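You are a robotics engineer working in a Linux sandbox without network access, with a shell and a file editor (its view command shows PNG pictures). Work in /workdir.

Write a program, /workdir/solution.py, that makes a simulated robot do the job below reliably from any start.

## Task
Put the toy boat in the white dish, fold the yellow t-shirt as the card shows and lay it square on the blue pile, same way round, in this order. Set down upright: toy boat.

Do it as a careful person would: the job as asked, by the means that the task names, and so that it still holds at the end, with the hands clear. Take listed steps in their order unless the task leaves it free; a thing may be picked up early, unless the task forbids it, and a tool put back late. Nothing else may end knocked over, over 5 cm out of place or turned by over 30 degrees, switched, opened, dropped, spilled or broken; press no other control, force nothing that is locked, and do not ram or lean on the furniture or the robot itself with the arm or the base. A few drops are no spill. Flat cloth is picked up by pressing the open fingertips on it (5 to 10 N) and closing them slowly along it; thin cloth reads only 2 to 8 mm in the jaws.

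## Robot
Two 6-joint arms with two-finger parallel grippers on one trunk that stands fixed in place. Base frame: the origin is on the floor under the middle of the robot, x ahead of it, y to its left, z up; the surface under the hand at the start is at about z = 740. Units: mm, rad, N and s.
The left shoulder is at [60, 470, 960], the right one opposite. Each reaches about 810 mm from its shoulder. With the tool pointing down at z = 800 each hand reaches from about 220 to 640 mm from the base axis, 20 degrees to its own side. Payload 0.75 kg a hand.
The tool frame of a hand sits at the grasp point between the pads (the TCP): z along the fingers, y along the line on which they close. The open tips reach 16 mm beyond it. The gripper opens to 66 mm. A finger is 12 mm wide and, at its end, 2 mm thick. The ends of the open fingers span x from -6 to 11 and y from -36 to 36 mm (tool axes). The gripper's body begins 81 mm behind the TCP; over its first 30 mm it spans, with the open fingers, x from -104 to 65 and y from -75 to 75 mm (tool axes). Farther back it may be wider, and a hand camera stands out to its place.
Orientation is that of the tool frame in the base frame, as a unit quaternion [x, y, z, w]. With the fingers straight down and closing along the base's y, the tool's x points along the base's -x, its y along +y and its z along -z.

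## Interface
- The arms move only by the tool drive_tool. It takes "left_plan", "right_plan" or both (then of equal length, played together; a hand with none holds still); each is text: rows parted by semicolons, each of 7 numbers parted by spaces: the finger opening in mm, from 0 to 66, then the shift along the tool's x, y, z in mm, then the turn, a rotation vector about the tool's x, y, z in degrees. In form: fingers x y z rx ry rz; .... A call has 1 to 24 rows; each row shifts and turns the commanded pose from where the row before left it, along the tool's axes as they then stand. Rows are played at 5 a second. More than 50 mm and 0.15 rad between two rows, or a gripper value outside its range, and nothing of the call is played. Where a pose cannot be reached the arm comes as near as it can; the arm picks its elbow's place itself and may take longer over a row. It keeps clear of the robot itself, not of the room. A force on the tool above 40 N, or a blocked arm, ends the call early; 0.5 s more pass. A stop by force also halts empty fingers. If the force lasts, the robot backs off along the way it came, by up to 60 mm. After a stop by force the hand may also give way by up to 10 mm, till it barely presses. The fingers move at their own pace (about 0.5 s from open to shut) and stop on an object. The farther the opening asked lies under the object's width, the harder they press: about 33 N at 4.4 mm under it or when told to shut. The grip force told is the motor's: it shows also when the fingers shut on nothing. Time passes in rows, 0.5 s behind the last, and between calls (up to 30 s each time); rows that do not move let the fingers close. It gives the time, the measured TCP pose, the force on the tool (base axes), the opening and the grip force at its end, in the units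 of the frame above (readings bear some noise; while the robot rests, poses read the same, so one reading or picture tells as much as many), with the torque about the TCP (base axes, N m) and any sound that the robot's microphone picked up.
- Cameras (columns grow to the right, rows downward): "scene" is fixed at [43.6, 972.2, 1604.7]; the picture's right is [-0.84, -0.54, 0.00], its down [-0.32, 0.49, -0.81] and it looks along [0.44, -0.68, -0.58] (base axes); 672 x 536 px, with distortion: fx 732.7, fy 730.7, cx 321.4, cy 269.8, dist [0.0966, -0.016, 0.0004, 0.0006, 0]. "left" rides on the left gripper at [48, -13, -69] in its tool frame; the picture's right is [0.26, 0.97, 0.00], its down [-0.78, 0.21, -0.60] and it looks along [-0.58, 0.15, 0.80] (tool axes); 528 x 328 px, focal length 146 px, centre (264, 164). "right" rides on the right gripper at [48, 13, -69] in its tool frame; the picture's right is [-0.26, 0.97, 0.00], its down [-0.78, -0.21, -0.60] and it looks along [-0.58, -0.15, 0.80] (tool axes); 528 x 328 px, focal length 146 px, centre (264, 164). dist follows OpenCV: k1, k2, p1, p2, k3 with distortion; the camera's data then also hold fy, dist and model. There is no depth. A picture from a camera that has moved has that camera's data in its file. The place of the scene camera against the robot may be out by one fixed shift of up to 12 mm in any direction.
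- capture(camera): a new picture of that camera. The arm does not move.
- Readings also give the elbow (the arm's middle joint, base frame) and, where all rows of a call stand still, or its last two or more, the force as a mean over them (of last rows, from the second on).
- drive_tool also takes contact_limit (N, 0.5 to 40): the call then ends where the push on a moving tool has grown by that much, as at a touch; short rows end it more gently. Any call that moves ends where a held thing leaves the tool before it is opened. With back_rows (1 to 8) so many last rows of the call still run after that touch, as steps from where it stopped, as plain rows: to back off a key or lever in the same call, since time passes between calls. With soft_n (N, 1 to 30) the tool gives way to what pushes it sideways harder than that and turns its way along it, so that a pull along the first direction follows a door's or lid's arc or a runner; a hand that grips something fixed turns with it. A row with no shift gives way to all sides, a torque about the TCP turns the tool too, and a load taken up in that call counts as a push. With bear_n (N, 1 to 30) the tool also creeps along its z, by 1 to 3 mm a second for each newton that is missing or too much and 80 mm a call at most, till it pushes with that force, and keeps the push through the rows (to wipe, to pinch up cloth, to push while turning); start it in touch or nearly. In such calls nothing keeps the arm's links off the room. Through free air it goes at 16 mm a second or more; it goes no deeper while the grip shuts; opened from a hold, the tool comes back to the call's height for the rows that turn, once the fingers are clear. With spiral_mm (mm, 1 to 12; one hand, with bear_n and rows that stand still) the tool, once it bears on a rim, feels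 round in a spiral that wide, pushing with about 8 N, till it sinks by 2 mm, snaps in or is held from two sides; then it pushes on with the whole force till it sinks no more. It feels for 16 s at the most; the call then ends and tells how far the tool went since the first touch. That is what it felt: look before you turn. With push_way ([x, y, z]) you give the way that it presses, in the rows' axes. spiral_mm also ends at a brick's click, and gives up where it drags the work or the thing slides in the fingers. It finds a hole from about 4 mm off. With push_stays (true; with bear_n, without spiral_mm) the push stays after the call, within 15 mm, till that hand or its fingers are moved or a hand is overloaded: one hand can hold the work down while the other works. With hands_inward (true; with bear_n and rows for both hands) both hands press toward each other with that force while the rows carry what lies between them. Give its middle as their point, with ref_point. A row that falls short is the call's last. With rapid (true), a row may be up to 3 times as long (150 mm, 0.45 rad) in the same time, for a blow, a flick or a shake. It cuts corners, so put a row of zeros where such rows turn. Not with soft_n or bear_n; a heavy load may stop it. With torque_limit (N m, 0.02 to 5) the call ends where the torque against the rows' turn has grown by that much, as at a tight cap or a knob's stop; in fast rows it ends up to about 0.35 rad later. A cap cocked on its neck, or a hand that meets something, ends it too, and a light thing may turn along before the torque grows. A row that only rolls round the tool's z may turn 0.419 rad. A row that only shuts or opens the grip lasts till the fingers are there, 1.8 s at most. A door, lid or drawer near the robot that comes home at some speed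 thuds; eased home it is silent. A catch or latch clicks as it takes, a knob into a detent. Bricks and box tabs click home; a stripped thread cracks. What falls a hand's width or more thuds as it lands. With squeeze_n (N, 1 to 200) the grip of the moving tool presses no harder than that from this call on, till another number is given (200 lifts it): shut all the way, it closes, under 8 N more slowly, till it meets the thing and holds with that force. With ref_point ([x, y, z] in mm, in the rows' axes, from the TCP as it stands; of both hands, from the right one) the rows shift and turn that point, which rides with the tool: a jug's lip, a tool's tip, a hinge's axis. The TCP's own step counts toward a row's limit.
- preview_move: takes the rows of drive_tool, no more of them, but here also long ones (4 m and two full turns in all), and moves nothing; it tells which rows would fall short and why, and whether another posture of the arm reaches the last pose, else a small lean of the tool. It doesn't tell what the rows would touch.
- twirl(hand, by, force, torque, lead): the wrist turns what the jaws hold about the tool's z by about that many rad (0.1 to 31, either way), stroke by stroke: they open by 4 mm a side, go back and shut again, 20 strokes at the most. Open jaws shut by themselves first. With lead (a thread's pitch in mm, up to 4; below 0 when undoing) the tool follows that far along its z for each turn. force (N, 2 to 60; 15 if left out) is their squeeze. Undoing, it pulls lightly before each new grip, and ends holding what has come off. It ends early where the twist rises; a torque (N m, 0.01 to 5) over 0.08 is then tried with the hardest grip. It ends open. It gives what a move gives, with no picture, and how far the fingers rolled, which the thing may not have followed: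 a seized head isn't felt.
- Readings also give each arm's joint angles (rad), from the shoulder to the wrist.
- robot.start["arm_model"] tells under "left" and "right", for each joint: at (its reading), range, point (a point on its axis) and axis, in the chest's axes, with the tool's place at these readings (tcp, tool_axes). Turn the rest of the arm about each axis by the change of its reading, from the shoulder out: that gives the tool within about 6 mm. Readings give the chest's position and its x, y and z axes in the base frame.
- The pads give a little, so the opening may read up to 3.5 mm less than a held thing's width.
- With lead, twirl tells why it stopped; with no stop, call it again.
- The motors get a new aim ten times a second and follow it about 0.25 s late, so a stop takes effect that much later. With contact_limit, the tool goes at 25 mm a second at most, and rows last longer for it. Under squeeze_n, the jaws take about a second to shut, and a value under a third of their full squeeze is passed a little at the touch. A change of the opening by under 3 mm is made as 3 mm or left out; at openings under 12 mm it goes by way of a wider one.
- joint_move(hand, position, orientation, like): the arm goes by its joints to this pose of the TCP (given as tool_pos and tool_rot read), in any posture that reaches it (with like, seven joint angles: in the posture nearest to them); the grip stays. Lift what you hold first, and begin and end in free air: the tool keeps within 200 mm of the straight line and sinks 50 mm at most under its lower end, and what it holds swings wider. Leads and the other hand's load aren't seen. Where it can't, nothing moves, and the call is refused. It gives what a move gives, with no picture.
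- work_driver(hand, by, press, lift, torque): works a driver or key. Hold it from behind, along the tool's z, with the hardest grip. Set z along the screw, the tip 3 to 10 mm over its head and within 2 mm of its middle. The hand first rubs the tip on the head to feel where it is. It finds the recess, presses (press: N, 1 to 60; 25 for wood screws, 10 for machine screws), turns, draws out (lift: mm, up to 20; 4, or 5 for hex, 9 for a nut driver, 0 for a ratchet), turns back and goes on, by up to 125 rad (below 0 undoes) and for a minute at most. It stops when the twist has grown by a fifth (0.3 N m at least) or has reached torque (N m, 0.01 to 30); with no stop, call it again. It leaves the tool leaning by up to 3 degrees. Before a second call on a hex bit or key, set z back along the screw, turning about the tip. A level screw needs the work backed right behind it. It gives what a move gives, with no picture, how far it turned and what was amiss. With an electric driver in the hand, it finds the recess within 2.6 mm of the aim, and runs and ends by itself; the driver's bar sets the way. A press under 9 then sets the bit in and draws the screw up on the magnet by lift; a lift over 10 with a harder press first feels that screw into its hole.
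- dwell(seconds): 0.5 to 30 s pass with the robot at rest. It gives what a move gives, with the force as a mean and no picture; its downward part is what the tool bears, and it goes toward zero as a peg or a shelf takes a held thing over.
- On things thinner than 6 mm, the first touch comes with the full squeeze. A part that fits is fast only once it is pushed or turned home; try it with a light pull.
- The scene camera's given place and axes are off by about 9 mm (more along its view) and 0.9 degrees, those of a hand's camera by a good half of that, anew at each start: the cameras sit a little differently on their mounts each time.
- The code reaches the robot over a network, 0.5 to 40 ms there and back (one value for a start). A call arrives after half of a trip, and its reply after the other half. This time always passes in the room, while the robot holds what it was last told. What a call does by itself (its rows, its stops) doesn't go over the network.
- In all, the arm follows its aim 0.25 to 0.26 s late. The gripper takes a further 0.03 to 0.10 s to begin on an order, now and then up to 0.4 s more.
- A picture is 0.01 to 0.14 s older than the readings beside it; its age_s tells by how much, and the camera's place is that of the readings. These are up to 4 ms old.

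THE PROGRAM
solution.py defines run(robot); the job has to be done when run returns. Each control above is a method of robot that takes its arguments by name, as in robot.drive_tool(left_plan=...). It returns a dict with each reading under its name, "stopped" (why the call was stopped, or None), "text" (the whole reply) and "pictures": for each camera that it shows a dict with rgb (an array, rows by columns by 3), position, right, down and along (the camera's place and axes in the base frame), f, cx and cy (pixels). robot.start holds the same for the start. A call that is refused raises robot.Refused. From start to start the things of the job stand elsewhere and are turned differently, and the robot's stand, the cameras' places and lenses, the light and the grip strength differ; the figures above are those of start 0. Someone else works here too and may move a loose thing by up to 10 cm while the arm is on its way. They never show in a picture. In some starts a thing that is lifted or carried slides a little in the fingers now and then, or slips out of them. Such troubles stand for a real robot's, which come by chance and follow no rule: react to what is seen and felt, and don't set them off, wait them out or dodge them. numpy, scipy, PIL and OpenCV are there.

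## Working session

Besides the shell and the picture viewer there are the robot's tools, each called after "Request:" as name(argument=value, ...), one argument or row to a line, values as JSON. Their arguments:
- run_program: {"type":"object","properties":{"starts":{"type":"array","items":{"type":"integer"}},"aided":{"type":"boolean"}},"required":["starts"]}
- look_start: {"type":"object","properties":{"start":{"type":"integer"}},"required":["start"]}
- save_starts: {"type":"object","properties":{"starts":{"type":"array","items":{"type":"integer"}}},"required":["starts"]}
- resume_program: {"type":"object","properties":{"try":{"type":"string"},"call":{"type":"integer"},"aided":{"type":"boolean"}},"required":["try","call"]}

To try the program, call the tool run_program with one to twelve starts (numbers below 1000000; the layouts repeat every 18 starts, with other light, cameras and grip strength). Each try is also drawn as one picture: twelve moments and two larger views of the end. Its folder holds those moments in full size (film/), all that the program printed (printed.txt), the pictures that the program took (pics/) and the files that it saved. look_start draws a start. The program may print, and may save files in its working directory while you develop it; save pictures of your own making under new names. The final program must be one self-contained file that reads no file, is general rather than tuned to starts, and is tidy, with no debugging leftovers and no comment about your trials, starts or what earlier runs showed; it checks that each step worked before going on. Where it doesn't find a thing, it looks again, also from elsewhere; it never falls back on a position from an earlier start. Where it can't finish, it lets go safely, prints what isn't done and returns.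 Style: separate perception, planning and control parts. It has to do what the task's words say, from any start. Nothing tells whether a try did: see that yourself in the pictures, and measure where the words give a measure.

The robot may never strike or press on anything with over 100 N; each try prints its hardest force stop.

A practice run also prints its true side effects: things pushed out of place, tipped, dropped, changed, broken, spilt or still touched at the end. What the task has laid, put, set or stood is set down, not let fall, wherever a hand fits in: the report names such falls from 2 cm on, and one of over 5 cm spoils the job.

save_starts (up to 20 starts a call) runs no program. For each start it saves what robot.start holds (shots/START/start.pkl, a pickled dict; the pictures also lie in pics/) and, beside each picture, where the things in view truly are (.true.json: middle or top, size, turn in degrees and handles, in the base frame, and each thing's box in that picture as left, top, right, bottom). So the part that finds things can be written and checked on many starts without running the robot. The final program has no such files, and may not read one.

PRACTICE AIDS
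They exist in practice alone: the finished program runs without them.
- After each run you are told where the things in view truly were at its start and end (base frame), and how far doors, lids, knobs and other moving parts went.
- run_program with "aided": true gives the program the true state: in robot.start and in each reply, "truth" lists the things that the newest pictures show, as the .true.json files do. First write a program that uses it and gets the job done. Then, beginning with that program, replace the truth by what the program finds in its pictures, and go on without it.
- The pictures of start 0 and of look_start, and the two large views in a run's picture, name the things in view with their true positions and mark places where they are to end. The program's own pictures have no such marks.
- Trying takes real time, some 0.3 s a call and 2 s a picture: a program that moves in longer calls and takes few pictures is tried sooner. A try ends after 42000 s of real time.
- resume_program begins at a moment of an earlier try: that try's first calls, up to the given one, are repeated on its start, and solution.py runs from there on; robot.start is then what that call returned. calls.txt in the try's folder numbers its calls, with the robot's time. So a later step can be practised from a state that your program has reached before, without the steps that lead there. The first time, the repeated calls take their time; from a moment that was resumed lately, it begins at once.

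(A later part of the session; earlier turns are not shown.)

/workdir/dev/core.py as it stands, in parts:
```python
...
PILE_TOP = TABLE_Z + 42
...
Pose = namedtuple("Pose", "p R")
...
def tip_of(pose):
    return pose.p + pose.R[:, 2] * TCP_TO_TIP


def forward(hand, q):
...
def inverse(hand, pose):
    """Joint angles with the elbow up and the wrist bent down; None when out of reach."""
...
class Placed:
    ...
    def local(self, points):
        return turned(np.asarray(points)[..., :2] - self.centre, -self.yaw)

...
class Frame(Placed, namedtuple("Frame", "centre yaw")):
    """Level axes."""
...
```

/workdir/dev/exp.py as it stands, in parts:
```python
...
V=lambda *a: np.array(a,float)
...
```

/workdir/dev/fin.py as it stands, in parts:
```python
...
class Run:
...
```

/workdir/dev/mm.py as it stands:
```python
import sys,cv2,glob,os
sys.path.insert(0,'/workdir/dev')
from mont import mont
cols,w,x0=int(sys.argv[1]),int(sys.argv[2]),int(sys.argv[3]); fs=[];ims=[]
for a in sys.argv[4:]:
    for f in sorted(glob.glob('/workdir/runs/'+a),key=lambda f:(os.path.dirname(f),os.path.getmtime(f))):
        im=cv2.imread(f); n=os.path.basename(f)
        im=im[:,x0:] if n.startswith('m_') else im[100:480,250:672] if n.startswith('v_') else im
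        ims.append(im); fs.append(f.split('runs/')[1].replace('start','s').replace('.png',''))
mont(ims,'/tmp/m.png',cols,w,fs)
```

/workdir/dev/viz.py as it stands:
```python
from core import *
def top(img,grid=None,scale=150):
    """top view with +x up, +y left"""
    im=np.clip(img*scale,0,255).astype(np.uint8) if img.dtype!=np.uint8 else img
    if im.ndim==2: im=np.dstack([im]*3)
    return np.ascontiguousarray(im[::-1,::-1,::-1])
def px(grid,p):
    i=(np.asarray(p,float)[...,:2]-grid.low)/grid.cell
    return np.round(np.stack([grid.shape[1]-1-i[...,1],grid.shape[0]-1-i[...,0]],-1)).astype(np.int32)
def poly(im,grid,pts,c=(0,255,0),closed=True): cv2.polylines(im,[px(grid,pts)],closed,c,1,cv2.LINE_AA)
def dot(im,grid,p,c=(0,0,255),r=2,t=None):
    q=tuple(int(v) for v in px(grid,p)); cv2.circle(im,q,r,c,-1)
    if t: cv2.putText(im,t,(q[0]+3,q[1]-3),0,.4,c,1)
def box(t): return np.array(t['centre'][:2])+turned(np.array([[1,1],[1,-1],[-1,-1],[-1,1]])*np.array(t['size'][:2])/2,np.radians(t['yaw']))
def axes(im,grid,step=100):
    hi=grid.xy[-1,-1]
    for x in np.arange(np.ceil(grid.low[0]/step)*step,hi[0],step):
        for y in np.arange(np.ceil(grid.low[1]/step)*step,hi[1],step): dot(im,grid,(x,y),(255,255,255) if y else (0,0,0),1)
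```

View /tmp/m.png

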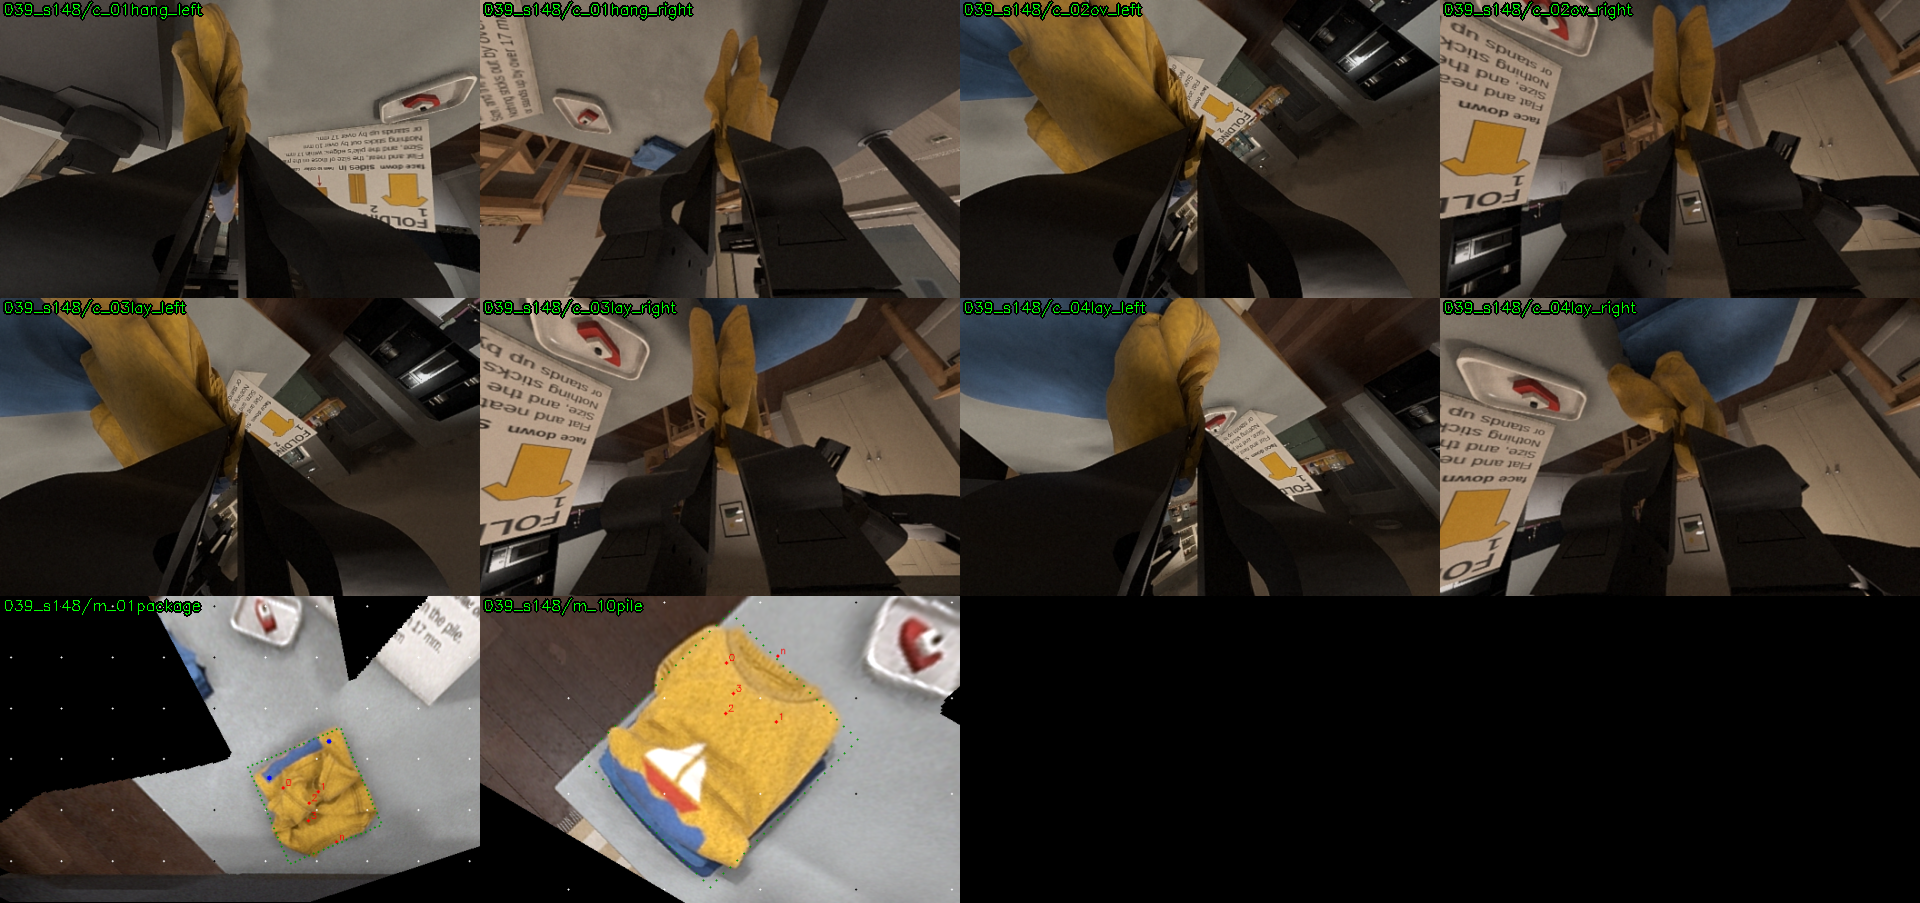

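```bash
cd /workdir/dev; cat > t83.py <<'EOF'
from exp import *
import fin,json
r=fin.Run('037_start148','true.pkl'); E=r.eyes.errors; pile=Frame(V(546.2,141.7),-0.783); print(E['left'][:6]*1000,E['left'][6:9])
for l in open('../runs/038_start148/calls.log'):
    c=json.loads(l)
    if c['n']>62 and c['name']=='drive_tool':
        R=c['r']; p=Pose(np.array(R['left_tool_pos']),Rotation.from_quat(R['left_tool_rot']).as_matrix()); t=tip_of(forward('left',inverse('left',p)+E['left'][:6]))
        print(c['n'],pile.local(t),round(t[2]-PILE_TOP),p.R[:,2],R['left_opening'],R['left_joint angles']); print('    ',c['kw'].get('left_plan'))
EOF
python3 t83.py | cut -c1-520 | head -12; python3 mm.py 2 900 0 '037_start148/film/04*.png' '037_start148/film/09*.png'
```

```text
[-4.3  0.9 -2.5 17.3 -8.3 -6.5] [-2.4  4.9  9.5]
64 [50.6 38.7] 56 [ 0.2 -0.1 -1. ] 49.8 [0.553, 0.997, 0.0, 0.668, -0.016, 1.199, -0.23]
     66.0 -2.67 6.52 36.69 0.472 2.722 0.039;50.0 -5.60 10.29 56.75 -0.268 -0.242 0.167;50.0 -5.36 10.02 56.82 -0.259 -0.244 0.130;50.0 -5.13 9.79 56.89 -0.263 -0.245 0.092;50.0 -2.72 5.92 36.57 -0.684 -1.721 0.080;50.0 -0.00 0.00 0.00 0.000 0.000 0.000
65 [47.2 38.2] 28 [ 0.2 -0.1 -1. ] 49.8 [0.553, 1.03, 0.0, 0.695, -0.017, 1.164, -0.23]
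     50.0 2.93 -0.90 9.52 0.011 -0.003 0.025;50.0 -0.00 -0.00 0.00 -0.000 0.000 0.000;50.0 4.78 -1.46 15.85 0.100 0.369 0.030;50.0 4.67 -1.43 15.88 0.101 0.368 0.027;50.0 4.57 -1.40 15.92 0.099 0.369 0.024;50.0 -0.00 -0.00 -0.00 -0.000 0.000 -0.000;50.0 -0.00 -0.00 -0.00 -0.000 0.000 -0.000;50.0 -6.70 2.06 -23.92 -0.149 -0.553 -0.037;50.0 -6.94 2.13 -23.85 -0.151 -0.553 -0.044
66 [ 48.4 -45.3] 32 [ 0.2 -0.1 -1. ] 49.8 [0.684, 1.007, 0.0, 0.716, -0.017, 1.215, -0.105]
     50.0 -1.05 -42.25 -3.74 1.304 1.457 -0.136;50.0 -0.88 -42.32 -2.78 1.303 1.454 -0.151;50.0 -0.00 -0.00 0.00 -0.000 -0.000 0.000;50.0 3.86 -0.69 16.12 0.084 0.759 0.023;50.0 3.65 -0.66 16.17 0.083 0.759 0.019;50.0 3.43 -0.63 16.21 0.082 0.759 0.016;50.0 -0.00 -0.00 0.00 0.000 0.000 -0.000;50.0 -0.00 -0.00 0.00 0.000 0.000 -0.000;50.0 -4.83 0.92 -24.39 -0.123 -1.139 -0.025;50.0 -5.31 0.97 -24.28 -0.126 -1.138 -0.033
67 [  5.9 -47.8] 29 [ 0.  0. -1.] 49.8 [0.681, 1.026, 0.0, 0.674, -0.019, 1.45, -0.105]
     50.0 17.82 0.43 -4.94 0.554 5.706 -0.017;50.0 18.19 0.36 -3.16 0.556 5.706 -0.016;50.0 -0.00 -0.00 0.00 0.000 0.000 0.000;50.0 0.70 -0.38 16.63 0.045 0.379 0.035;50.0 0.59 -0.37 16.63 0.046 0.379 0.032;50.0 0.48 -0.35 16.63 0.046 0.379 0.028;50.0 -0.00 0.00 0.00 0.000 0.000 0.000;50.0 -0.00 0.00 0.00 0.000 0.000 0.000;50.0 -0.55 0.51 -24.95 -0.069 -0.568 -0.043;50.0 -0.81 0.54 -24.95 -0.068 -0.569 -0.052
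68 [ 5.3 41.7] 28 [ 0.1 -0.  -1. ] 49.8 [0.532, 1.016, 0.0, 0.695, -0.019, 1.36, -0.239]
     50.0 0.64 42.55 1.06 -0.746 -2.117 0.030;50.0 0.69 42.53 1.61 -0.743 -2.121 0.012;50.0 -0.00 -0.00 0.00 -0.000 0.000 0.000;50.0 1.92 -0.81 16.51 0.101 0.369 0.034;50.0 1.82 -0.77 16.52 0.101 0.368 0.030;50.0 1.71 -0.75 16.53 0.101 0.368 0.028;50.0 -0.00 0.00 -0.00 -0.000 -0.000 -0.000;50.0 -0.00 0.00 -0.00 -0.000 -0.000 -0.000;50.0 -2.40 1.08 -24.82 -0.152 -0.552 -0.042;50.0 -2.65 1.14 -24.78 -0.151 -0.553 -0.050
69 [-29.9  37.3] 30 [-0.  0. -1.] 49.8 [0.524, 0.981, 0.0, 0.757, -0.017, 1.47, -0.257]
```

View /tmp/m.png

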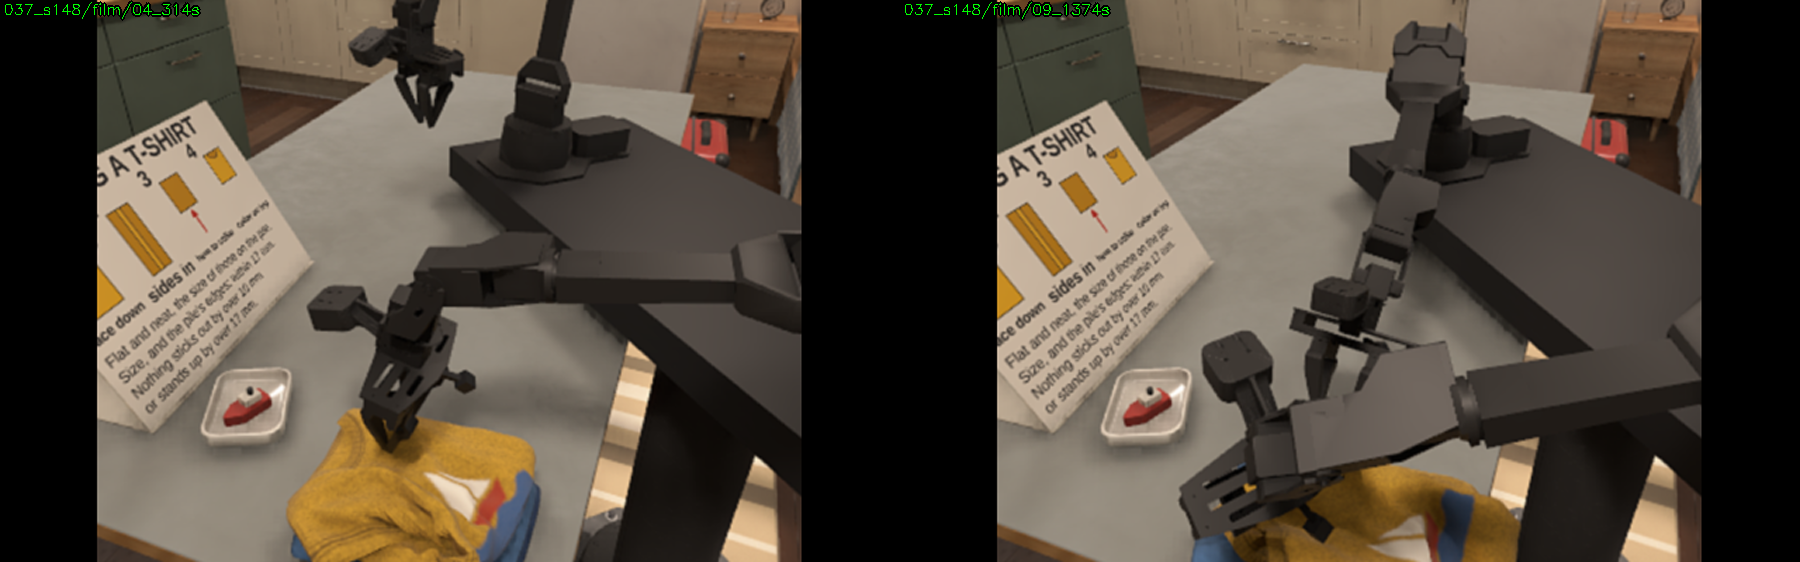

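```bash
cd /workdir/dev && wc -l src/*.py && cat src/p85_stack.py
```

```text
    34 src/p00_head.py
   226 src/p10_kin.py
   157 src/p20_control.py
   111 src/p30_calib.py
   119 src/p40_see.py
   216 src/p45_find.py
   207 src/p47_shirt.py
   235 src/p50_plan.py
   259 src/p55_clothplan.py
   221 src/p60_job.py
   163 src/p70_cloth.py
   148 src/p75_spread.py
   124 src/p80_fold.py
   230 src/p85_stack.py
  2450 total
# ======================================================================================
# The job: onto the pile
# ======================================================================================

BOTH_FLAPS = 6.0


class Stacker:
    """Turns the folded shirt over onto the pile.

    A pile that the right hand can't reach is slid nearer for that time; `home` is where it stood.
    """

    def __init__(self, bench, hands):
        self.bench, self.hands, self.arms = bench, hands, bench.arms
        self.home = None

    def view(self, box):
        return [shot for u in (-50, 45) for shot in self.bench.look({"left": at_height(box.world((u, 0)), PILE_TOP)}, 390, box.yaw)]

    def find_pile(self, covered=False):
        """Measures the pile from straight above, with the yellow shirt if that covers it."""
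        pile = self.bench.room.pile
        for _ in range(3):
            shots = self.view(pile)
            mask = blue_mask(shots, PILE_TOP - 6)
            if covered:
                mask |= yellow_mask(shots, PILE_TOP + 16) & (pile.distance(CLOTH.xy) < 60)
            if CLOTH.area(largest(mask)) < 15000:
                raise Trouble("the pile can't be seen")
            seen, pile = pile, folded_box(largest(mask), pile.yaw)
            print('pile', pile, DBG.R.truth.get('folded blue t-shirt', {}).get('centre'), DBG.R.truth.get('folded blue t-shirt', {}).get('yaw'))  #DBG
            if norm(seen.centre - pile.centre) < 20:
                break
        self.bench.room = self.bench.room._replace(pile=pile)

    def push_pile(self, place):
        """Slides the pile sideways along the table."""
        arms, room = self.arms, self.bench.room
        self.home = self.home or room.pile
        first, last = pushing_poses(room.pile, place)
        self.bench.travel({"left": moved(first, UP * 90)}, {"left": OPEN})
        arms.move(Leg({"left": moved(first, UP * 6)}, step=25))
        arms.settle(["left"], tries=1)
        arms.move(Leg({"left": first}), Leg({"left": last}, step=10))
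        print('pushed', room.pile.local(place.centre), arms.tip('left') - tip_of(last), arms.force['left'])  #DBG
        back = moved(last, unit(first.p - last.p) * 26)
        arms.move(Leg({"left": back}, step=20), Leg({"left": moved(back, UP * 100)}))
        self.bench.room = room._replace(pile=place)

    def fetch_pile(self, paths, covered=False):
        self.find_pile(covered)
        for _ in range(3):
            pile = self.bench.room.pile
            place = plan_pile_place(pile, paths)
            if norm(place.centre - pile.centre) < 7:
                return
            self.push_pile(place._replace(centre=place.world((0, -10))))
            self.find_pile(covered)

    def return_pile(self):
        for slack in (15, 30):
            if self.home is not None and abs(self.bench.room.pile.local(self.home.centre)[1]) > slack:
                self.push_pile(self.home)
                self.find_pile(covered=True)

    def take_fold(self, package, grasps):
        """Pinches the fold; a hand that has only the outer layer takes it again, farther in.

        Gives where the hands hold it: the thicker pinch has gathered more of the package's length.
        """
        hands, opening = self.hands, self.arms.opening
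        for again in (True, True, False):
            hands.pinch(grasps, 60)
            hands.carry(hands.shift(UP * 30, 12))
            print('fold held', self.arms.opening)  #DBG
            thin = [hand for hand in HANDS if opening[hand] < BOTH_FLAPS]
            if not (thin and again):
                gathered = {hand: np.clip(2.3 * (opening[hand] - opening[other(hand)]), -5, 5) for hand in HANDS}
                return {hand: inside(grasps[hand], gathered[hand]).point for hand in HANDS}
            hands.carry(hands.shift(-UP * 26, 12))
            hands.release(thin, opening=50)
            grasps = {hand: grasp._replace(point=grasp.point + turned((-5, 10 * MIRROR[hand]), package.yaw) * (hand in thin))
                      for hand, grasp in grasps.items()}

    def turn_over(self, frame, package, grasps):
        """Lifts the package by its fold, and lays it collar first so that its underside comes up."""
        hands = self.hands
        self.fetch_pile(laying_paths(frame.centre, {hand: grasp.point for hand, grasp in grasps.items()}))
        pile = self.bench.room.pile
        paths = drawn_in(pile, laying_paths(frame.centre, self.take_fold(package, grasps)))
        (first, _, height), span = (paths["left"][0] + paths["right"][0]) / 2, (paths["left"] - paths["right"])[0, 1]
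        hands.carry(hands.pair(package, 0, span, TABLE_Z + height - 45, 22), hands.pair(package, -30, span, PILE_TOP + height, 22))
        print('hanging', self.arms.opening); DBG.stage('hang')  #DBG
        hands.carry(hands.pair(pile, first - 20, span, PILE_TOP + height + 20, 34),
                    hands.leg({hand: over_pile(pile, paths[hand][0]) for hand in HANDS}, 12))
        trim = hands.true_up()
        DBG.scene('over'); DBG.stage('ov')  #DBG
        for k, (step, share) in enumerate(((12, 1.0), (22, 0.7), (22, 0.3), (14, 0.0)), 1):
            hands.carry(hands.leg({hand: over_pile(pile, paths[hand][k]) + share * trim[hand] for hand in HANDS}, step))
            DBG.stage('lay')  #DBG
            print('  lay', *[self.arms.tip(h) - over_pile(pile, paths[h][k]) for h in HANDS])  #DBG
        self.arms.settle(HANDS, 5.0, 1)
        print('laid', *[(self.arms.tip(h) - hands.tips[h], self.arms.opening[h]) for h in HANDS])  #DBG
        hands.release(opening=24, away=dict.fromkeys(HANDS, turned((-14, 0), pile.yaw)))

    def pat(self):
        """Presses the shirt smooth with spread fingertips, from the collar to the fold."""
        pile = self.bench.room.pile
        poses = [tip_pose(at_height(pile.world((u, v * (-1) ** row)), PILE_TOP + 9), tool_axes(pile.yaw))
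                 for row, u in enumerate((55, 15, -22, -56, -88)) for v in (43, -43)]
        self.bench.travel({"left": moved(poses[0], UP * 60)}, {"left": 50.0})
        for pose in poses:
            above = {"left": moved(pose, UP * 50)}
            self.arms.move(Leg(above), Leg(), Leg({"left": pose}, step=20), Leg(rows=2), Leg(above, step=30))

    def inspect(self):
        """The shirt on the pile, and the middle of its collar."""
        pile = self.bench.room.pile
        shots = self.view(pile)
        cloth = Cloth(shots, self.bench.room, PILE_TOP + 16)
        DBG.show('pile', cloth, [], [traced(np.vstack([b.corners(), b.corners()[:1]])) for b in (pile,)])  #DBG
        return cloth, find_collar(shots, pile, PILE_TOP + 16)

    def draw_collar(self, collar, aside):
        """Draws the shirt's top layer sideways by the shoulder that leads."""
        hands, pile = self.hands, self.bench.room.pile
        shoulder = collar + turned((-34, np.copysign(62, aside)), pile.yaw)
        hands.pinch({"left": Grasp(shoulder, pile.yaw + np.pi)}, 26, PILE_TOP + 4)
        hands.carry(hands.shift(UP * 14, 8), hands.shift(at_height(turned((0.2 * abs(aside), aside + 3), pile.yaw), 0), 8))
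        self.arms.settle(["left"], tries=1)
        hands.release(opening=20)

    def neaten(self):
        """Smooths the shirt and brings its collar to the middle; gives the worst flaw that is left."""
        pile = self.bench.room.pile
        for again in (True, False):
            self.pat()
            cloth, collar = self.inspect()
            flaw = worst_flaw(cloth, collar, pile)
            if again and DBG.neaten(self, collar): continue  #DBG
            if not again or collar is None or flaw[0] < 0.6 or abs(pile.local(collar)[1]) < 13:
                return flaw
            self.draw_collar(collar, np.clip(-0.85 * pile.local(collar)[1], -24, 24))

    def unfold(self):
        """Lifts the folded shirt off the pile by both shoulders, and lays it out face down."""
        self.fetch_pile({hand: np.array([(115, -60 * MIRROR[hand], TABLE_Z - PILE_TOP)]) for hand in HANDS}, covered=True)
        hands, pile, (cloth, _) = self.hands, self.bench.room.pile, self.inspect()
        spreader = Spreader(self.bench, hands)
        hands.pinch({hand: Grasp(cloth.farthest(turned((1, -MIRROR[hand]), pile.yaw), band=30), pile.yaw + np.pi)
                     for hand in HANDS}, z=PILE_TOP + 4)
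        span = hands.span() + 10
        hands.carry(hands.shift(at_height(turned((-70, 0), pile.yaw), 160)), hands.shift(at_height(turned((-40, 0), pile.yaw), 140)))
        spreader.hang_up(span)
        spreader.lay_open(span)

    def clear(self):
        """Takes the shirt off the pile, in an orderly way if it lies there whole."""
        hands = self.hands
        for orderly in (True, False, False, False):
            pile = self.bench.room.pile
            yellow = CLOTH.depth(yellow_mask(self.view(pile), PILE_TOP + 10)) > 14
            on_pile = yellow & (pile.distance(CLOTH.xy) < -22)
            if not on_pile.any():
                break
            try:
                if orderly and CLOTH.area(on_pile) > 10000:
                    self.unfold()
                else:
                    point = CLOTH.xy.reshape(-1, 2)[CLOTH.depth(on_pile).argmax()]
                    hands.pinch({"left": Grasp(point, pile.yaw + np.pi)}, 36, PILE_TOP)
                    hands.carry(hands.shift(UP * 120, 25), hands.leg({"left": at_height(pile.world((0, -40)), TABLE_Z + 470)}))
            except Mishap as mishap:
                print("Trying again:", mishap)
            hands.put_down()
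        self.find_pile()
        self.return_pile()


# ======================================================================================
# The whole job
# ======================================================================================

PATIENCE_S = 1500.0


def fold_and_stack(bench, boat_job):
    """Spreads, folds and stacks the shirt. Starts over until it is neat, at first with a margin for what isn't seen."""
    hands = ClothHands(bench)
    stacker = Stacker(bench, hands)
    try:
        while True:
            try:
                frame = Spreader(bench, hands).run()
                boat_job.run()
                stacker.turn_over(*Folder(bench, hands, frame).run())
                share, flaw = stacker.neaten()
            except Mishap as mishap:
                share, flaw = np.inf, str(mishap)
                hands.put_down()
            share = DBG.judge(share, flaw)  #DBG
            if share <= np.interp(bench.arms.time / PATIENCE_S, [0.4, 1.0], [0.72, 1.0]):
                return
            if bench.arms.time > PATIENCE_S:
                raise Trouble(flaw)
            print("Folding the shirt again:", flaw)
            stacker.clear()
    finally:
        hands.put_down()
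        stacker.return_pile()


def run(robot):
    bench = Bench(robot)
    DBG.bench = bench  #DBG
    undone = "the toy boat is not in the dish and the t-shirt is not folded"
    try:
        boat_job = BoatJob(bench, bench.survey())
        DBG.surveyed()  #DBG
        boat_job.run()
        undone = "the t-shirt does not lie neatly on the pile"
        fold_and_stack(bench, boat_job)
        undone = "the toy boat does not stand in the dish"
        boat_job.check()
        print("Done.")
    except (Trouble, robot.Refused) as trouble:
        print(f"Not done: {undone} ({trouble}).")
        DBG.trace()  #DBG
    bench.withdraw()
```

```bash
cd /workdir/dev && cat src/p70_cloth.py
```

```text
# ======================================================================================
# The job: handling cloth
# ======================================================================================

MIDDLE = np.array([400.0, -120.0])
EMPTY, THIN_PINCH = 0.85, 1.5


class ClothHands:
    """Pinches, carries and lets go of cloth with one hand or both.

    `tips` and `axes` hold where the last planned leg leaves each hand that grips the cloth.
    """

    def __init__(self, bench):
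        self.bench, self.arms = bench, bench.arms
        self.tips, self.axes = {}, {}

    def _press_and_shut(self, poses, opening, firmly, spared):
        """Presses the open fingertips on the cloth and shuts them; leaning ones slide ahead as they press.

        The hands follow the closing jaws, so that these draw in no cloth from the `spared` direction.
        """
        arms = self.arms
        poses = {hand: moved(pose, at_height(pose.R[:, 2], 0) * -15) for hand, pose in poses.items()}
        self.bench.travel({h: moved(pose, UP * 45) for h, pose in poses.items()}, dict.fromkeys(poses, opening))
        arms.move(Leg({h: moved(pose, UP * 16) for h, pose in poses.items()}, step=15))
        if any(arms.tip(hand)[2] > tip_of(pose)[2] + 32 for hand, pose in poses.items()):
            raise Mishap("something is in the fingers' way")
        arms.settle(list(poses), tries=1)
        arms.move(Leg({h: moved(pose, -UP * 2) for h, pose in poses.items()}, step=9))
        arms.move(Leg(grips=dict.fromkeys(poses, opening), rows=4), bear_n=10.0 if firmly else 7.0)
        t0 = arms.time  #DBG
        steps = np.linspace(opening, SHUT, int(np.ceil(opening / (6 if firmly else 9))) + 1)[1:]
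        easing = 0.4 if firmly else 1.1
        follow = {h: at_height(spared, 0) * abs(pose.R[:2, 1] @ spared) / 2 for h, pose in poses.items()}
        arms.move(*(Leg({h: moved(pose, UP * (easing * k - 1) + follow[h] * (opening - grip)) for h, pose in poses.items()},
                        dict.fromkeys(poses, grip)) for k, grip in enumerate([*steps, SHUT])))
        print('  shut %.1f' % (arms.time - t0), *[(h, arms.opening[h], arms.robot.last[h + '_grasp_force'], tip_of(poses[h]), arms.tip(h) - tip_of(poses[h]), round(np.degrees(yaw_of(poses[h].R))), round(np.degrees(np.arccos(-poses[h].R[2, 2])))) for h in poses], 'FIRM' * firmly)  #DBG
        for hand in poses:
            arms.book_creep(hand)
            self.tips[hand], self.axes[hand] = tip_of(arms.goal[hand]), arms.goal[hand].R
        self.bench.busy = set(self.tips)

    def _pinch_poses(self, grasps, z):
        """Poses for both hands, or for one at a time where the grasps lie close; then the first leans out of the way."""
        room = self.bench.room
        poses = pinch_poses(room, grasps, z, {hand: self.arms.goal[hand] for hand in self.tips})
        if poses is None and all(pinch_choices(room, hand, grasp, z) for hand, grasp in grasps.items()):
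            if not self.tips:
                return pinch_poses(room, {"right": grasps["right"]}, z)
            (holder,), (grasp,) = self.tips, grasps.values()
            self.axes[holder] = leaned(self.arms.goal[holder], 0.55, heading(grasp.point - self.tips[holder][:2])).R
            self.carry(self.shift(UP * 20, 15))
            poses = pinch_poses(room, grasps, z, {holder: self.arms.goal[holder]})
        if poses is None:
            raise Mishap("the cloth is out of reach")
        return poses

    def pinch(self, grasps, opening=32.0, z=TABLE_Z, spared=(0, 0)):
        """Pinches up cloth with each hand at its grasp; one that stays empty tries harder, and a little farther in."""
        misses = {hand: 0 for hand in grasps if hand not in self.tips}
        while misses:
            if max(misses.values()) > 2:
                raise Mishap("the fingers don't catch the cloth")
            poses = self._pinch_poses({hand: inside(grasps[hand], 11.0 * count, (0.0, 0.5, -0.5)[count])
                                       for hand, count in misses.items()}, z)
            count = max(misses[hand] for hand in poses)
            self._press_and_shut(poses, min(opening + 11.0 * count, OPEN), count > 0, spared)
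            self.release([hand for hand in poses if self.arms.opening[hand] < THIN_PINCH])
            misses = {hand: count + (hand in poses) for hand, count in misses.items() if hand not in self.tips}

    def leg(self, tips, step=30.0):
        """Takes the fingertips straight to {hand: point}."""
        self.tips.update(tips)
        return [Leg({hand: tip_pose(tip, self.axes[hand]) for hand, tip in tips.items()}, step=step)]

    def shift(self, by, step=30.0):
        return self.leg({hand: tip + by for hand, tip in self.tips.items()}, step)

    def straighten(self):
        """From here on the hands lean no more than their reach demands."""
        self.axes = {hand: tool_axes(yaw_of(self.axes[hand])) for hand in self.tips}

    def span(self):
        return norm(self.tips["left"] - self.tips["right"])

    def lift_apart(self, height, span):
        """Raises both hands and draws them at least `span` apart."""
        out = unit(self.tips["left"] - self.tips["right"]) * max(span - self.span(), 0) / 2
        return self.leg(shift_into_reach({hand: tip + UP * height - MIRROR[hand] * out for hand, tip in self.tips.items()}))

    def arc(self, ends, heights):
        """Takes the fingertips to {hand: point} on half an ellipse each, as a page is turned."""
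        starts, legs = {hand: self.tips[hand] for hand in ends}, []
        for angle in np.linspace(0, np.pi, 7)[1:]:
            share, tips = (1 - np.cos(angle)) / 2, {}
            for hand, start in starts.items():
                z = np.interp(angle, [0, np.pi / 2], [TABLE_Z + 5, ends[hand][2]]) + heights[hand] * np.sin(angle)
                tips[hand] = at_height(start * (1 - share) + ends[hand] * share, max(z, start[2]) if share < 0.6 else z)
            legs += self.leg(tips, 22)
        return legs

    def pair(self, frame, u, span, z, step, upright=False):
        """Takes both hands to either side of a frame's axis, turning them about their middle."""
        middle, apart = (self.tips["left"] + self.tips["right"]) / 2, self.tips["left"] - self.tips["right"]
        turn = wrap(frame.yaw + np.pi / 2 - heading(apart))
        pieces, most_twist, legs = int(abs(turn) / 0.35) + 1, 0.9 if upright else 1.45, []
        for t in np.arange(1, pieces + 1) / pieces:
            half = at_height(direction(heading(apart) + turn * t), 0) * (norm(apart) * (1 - t) + span * t) / 2
            centre = middle * (1 - t) + at_height(frame.world((u, 0)), z) * t
            tips = shift_into_reach({"left": centre + half, "right": centre - half})
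            for hand in HANDS:
                twist = wrap(yaw_of(self.axes[hand]) - azimuth(hand, tips[hand]))
                axes = rot_z(np.clip(twist + turn / pieces, -most_twist, most_twist) - twist) @ self.axes[hand]
                self.axes[hand] = tool_axes(yaw_of(axes)) if upright else axes
            legs += self.leg(tips, step)
        return legs

    def carry(self, *ways):
        """Plays lists of legs and checks that the cloth is still held."""
        if not self.arms.move(*itertools.chain(*ways)) or any(self.arms.opening[hand] < EMPTY for hand in self.tips):
            raise Mishap("the cloth slipped or the move was cut short")

    def release(self, hands=None, opening=28.0, away={}):
        """Opens the fingers and lifts them off, first a little way aside if `away` says so."""
        arms, hands = self.arms, list(self.tips) if hands is None else hands
        if not hands:
            return
        aside = {hand: moved(arms.goal[hand], at_height(away.get(hand, (0, 0)), 0)) for hand in hands}
        arms.move(Leg(grips=dict.fromkeys(hands, opening)), Leg(),
                  *(Leg({hand: moved(aside[hand], UP * rise) for hand in hands}, step=step) for rise, step in ((6, 15), (70, 32))))
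        for hand in hands:
            del self.tips[hand]
        self.bench.busy = set(self.tips)

    def true_up(self):
        """Works off each hand's sag and their common drift, but not the cloth's pull between them; gives what it added."""
        wanted = dict(self.tips)
        for _ in range(3):
            off = {hand: self.arms.tip(hand) - tip for hand, tip in wanted.items()}
            print('  true up', off)  #DBG
            drift = sum(off.values()) / 2
            if norm(drift[:2]) < 3 and abs((off["left"] - off["right"])[2]) < 2.5:
                break
            self.carry(self.leg({hand: self.tips[hand] - at_height(drift, off[hand][2]) for hand in wanted}))
        return {hand: self.tips[hand] - tip for hand, tip in wanted.items()}

    def put_down(self):
        """Lets go of whatever is held; cloth that hangs is first lowered onto the middle of the table."""
        arms = self.arms
        holding = [hand for hand in self.tips if arms.opening[hand] > EMPTY and arms.tip(hand)[2] > TABLE_Z + 130]
        if holding:
            hand = max(holding, key=arms.opening.get)
            if other(hand) in self.tips:
                self.release([other(hand)])
            self.bench.travel({other(hand): parked(other(hand))})
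            self.axes[hand] = tool_axes(azimuth(hand, MIDDLE))
            arms.move(*self.leg({hand: at_height(MIDDLE + (0, -60), max(arms.tip(hand)[2], TABLE_Z + 300))}),
                      *self.leg({hand: at_height(MIDDLE + (0, 60), TABLE_Z + 50)}))
        self.release()
```

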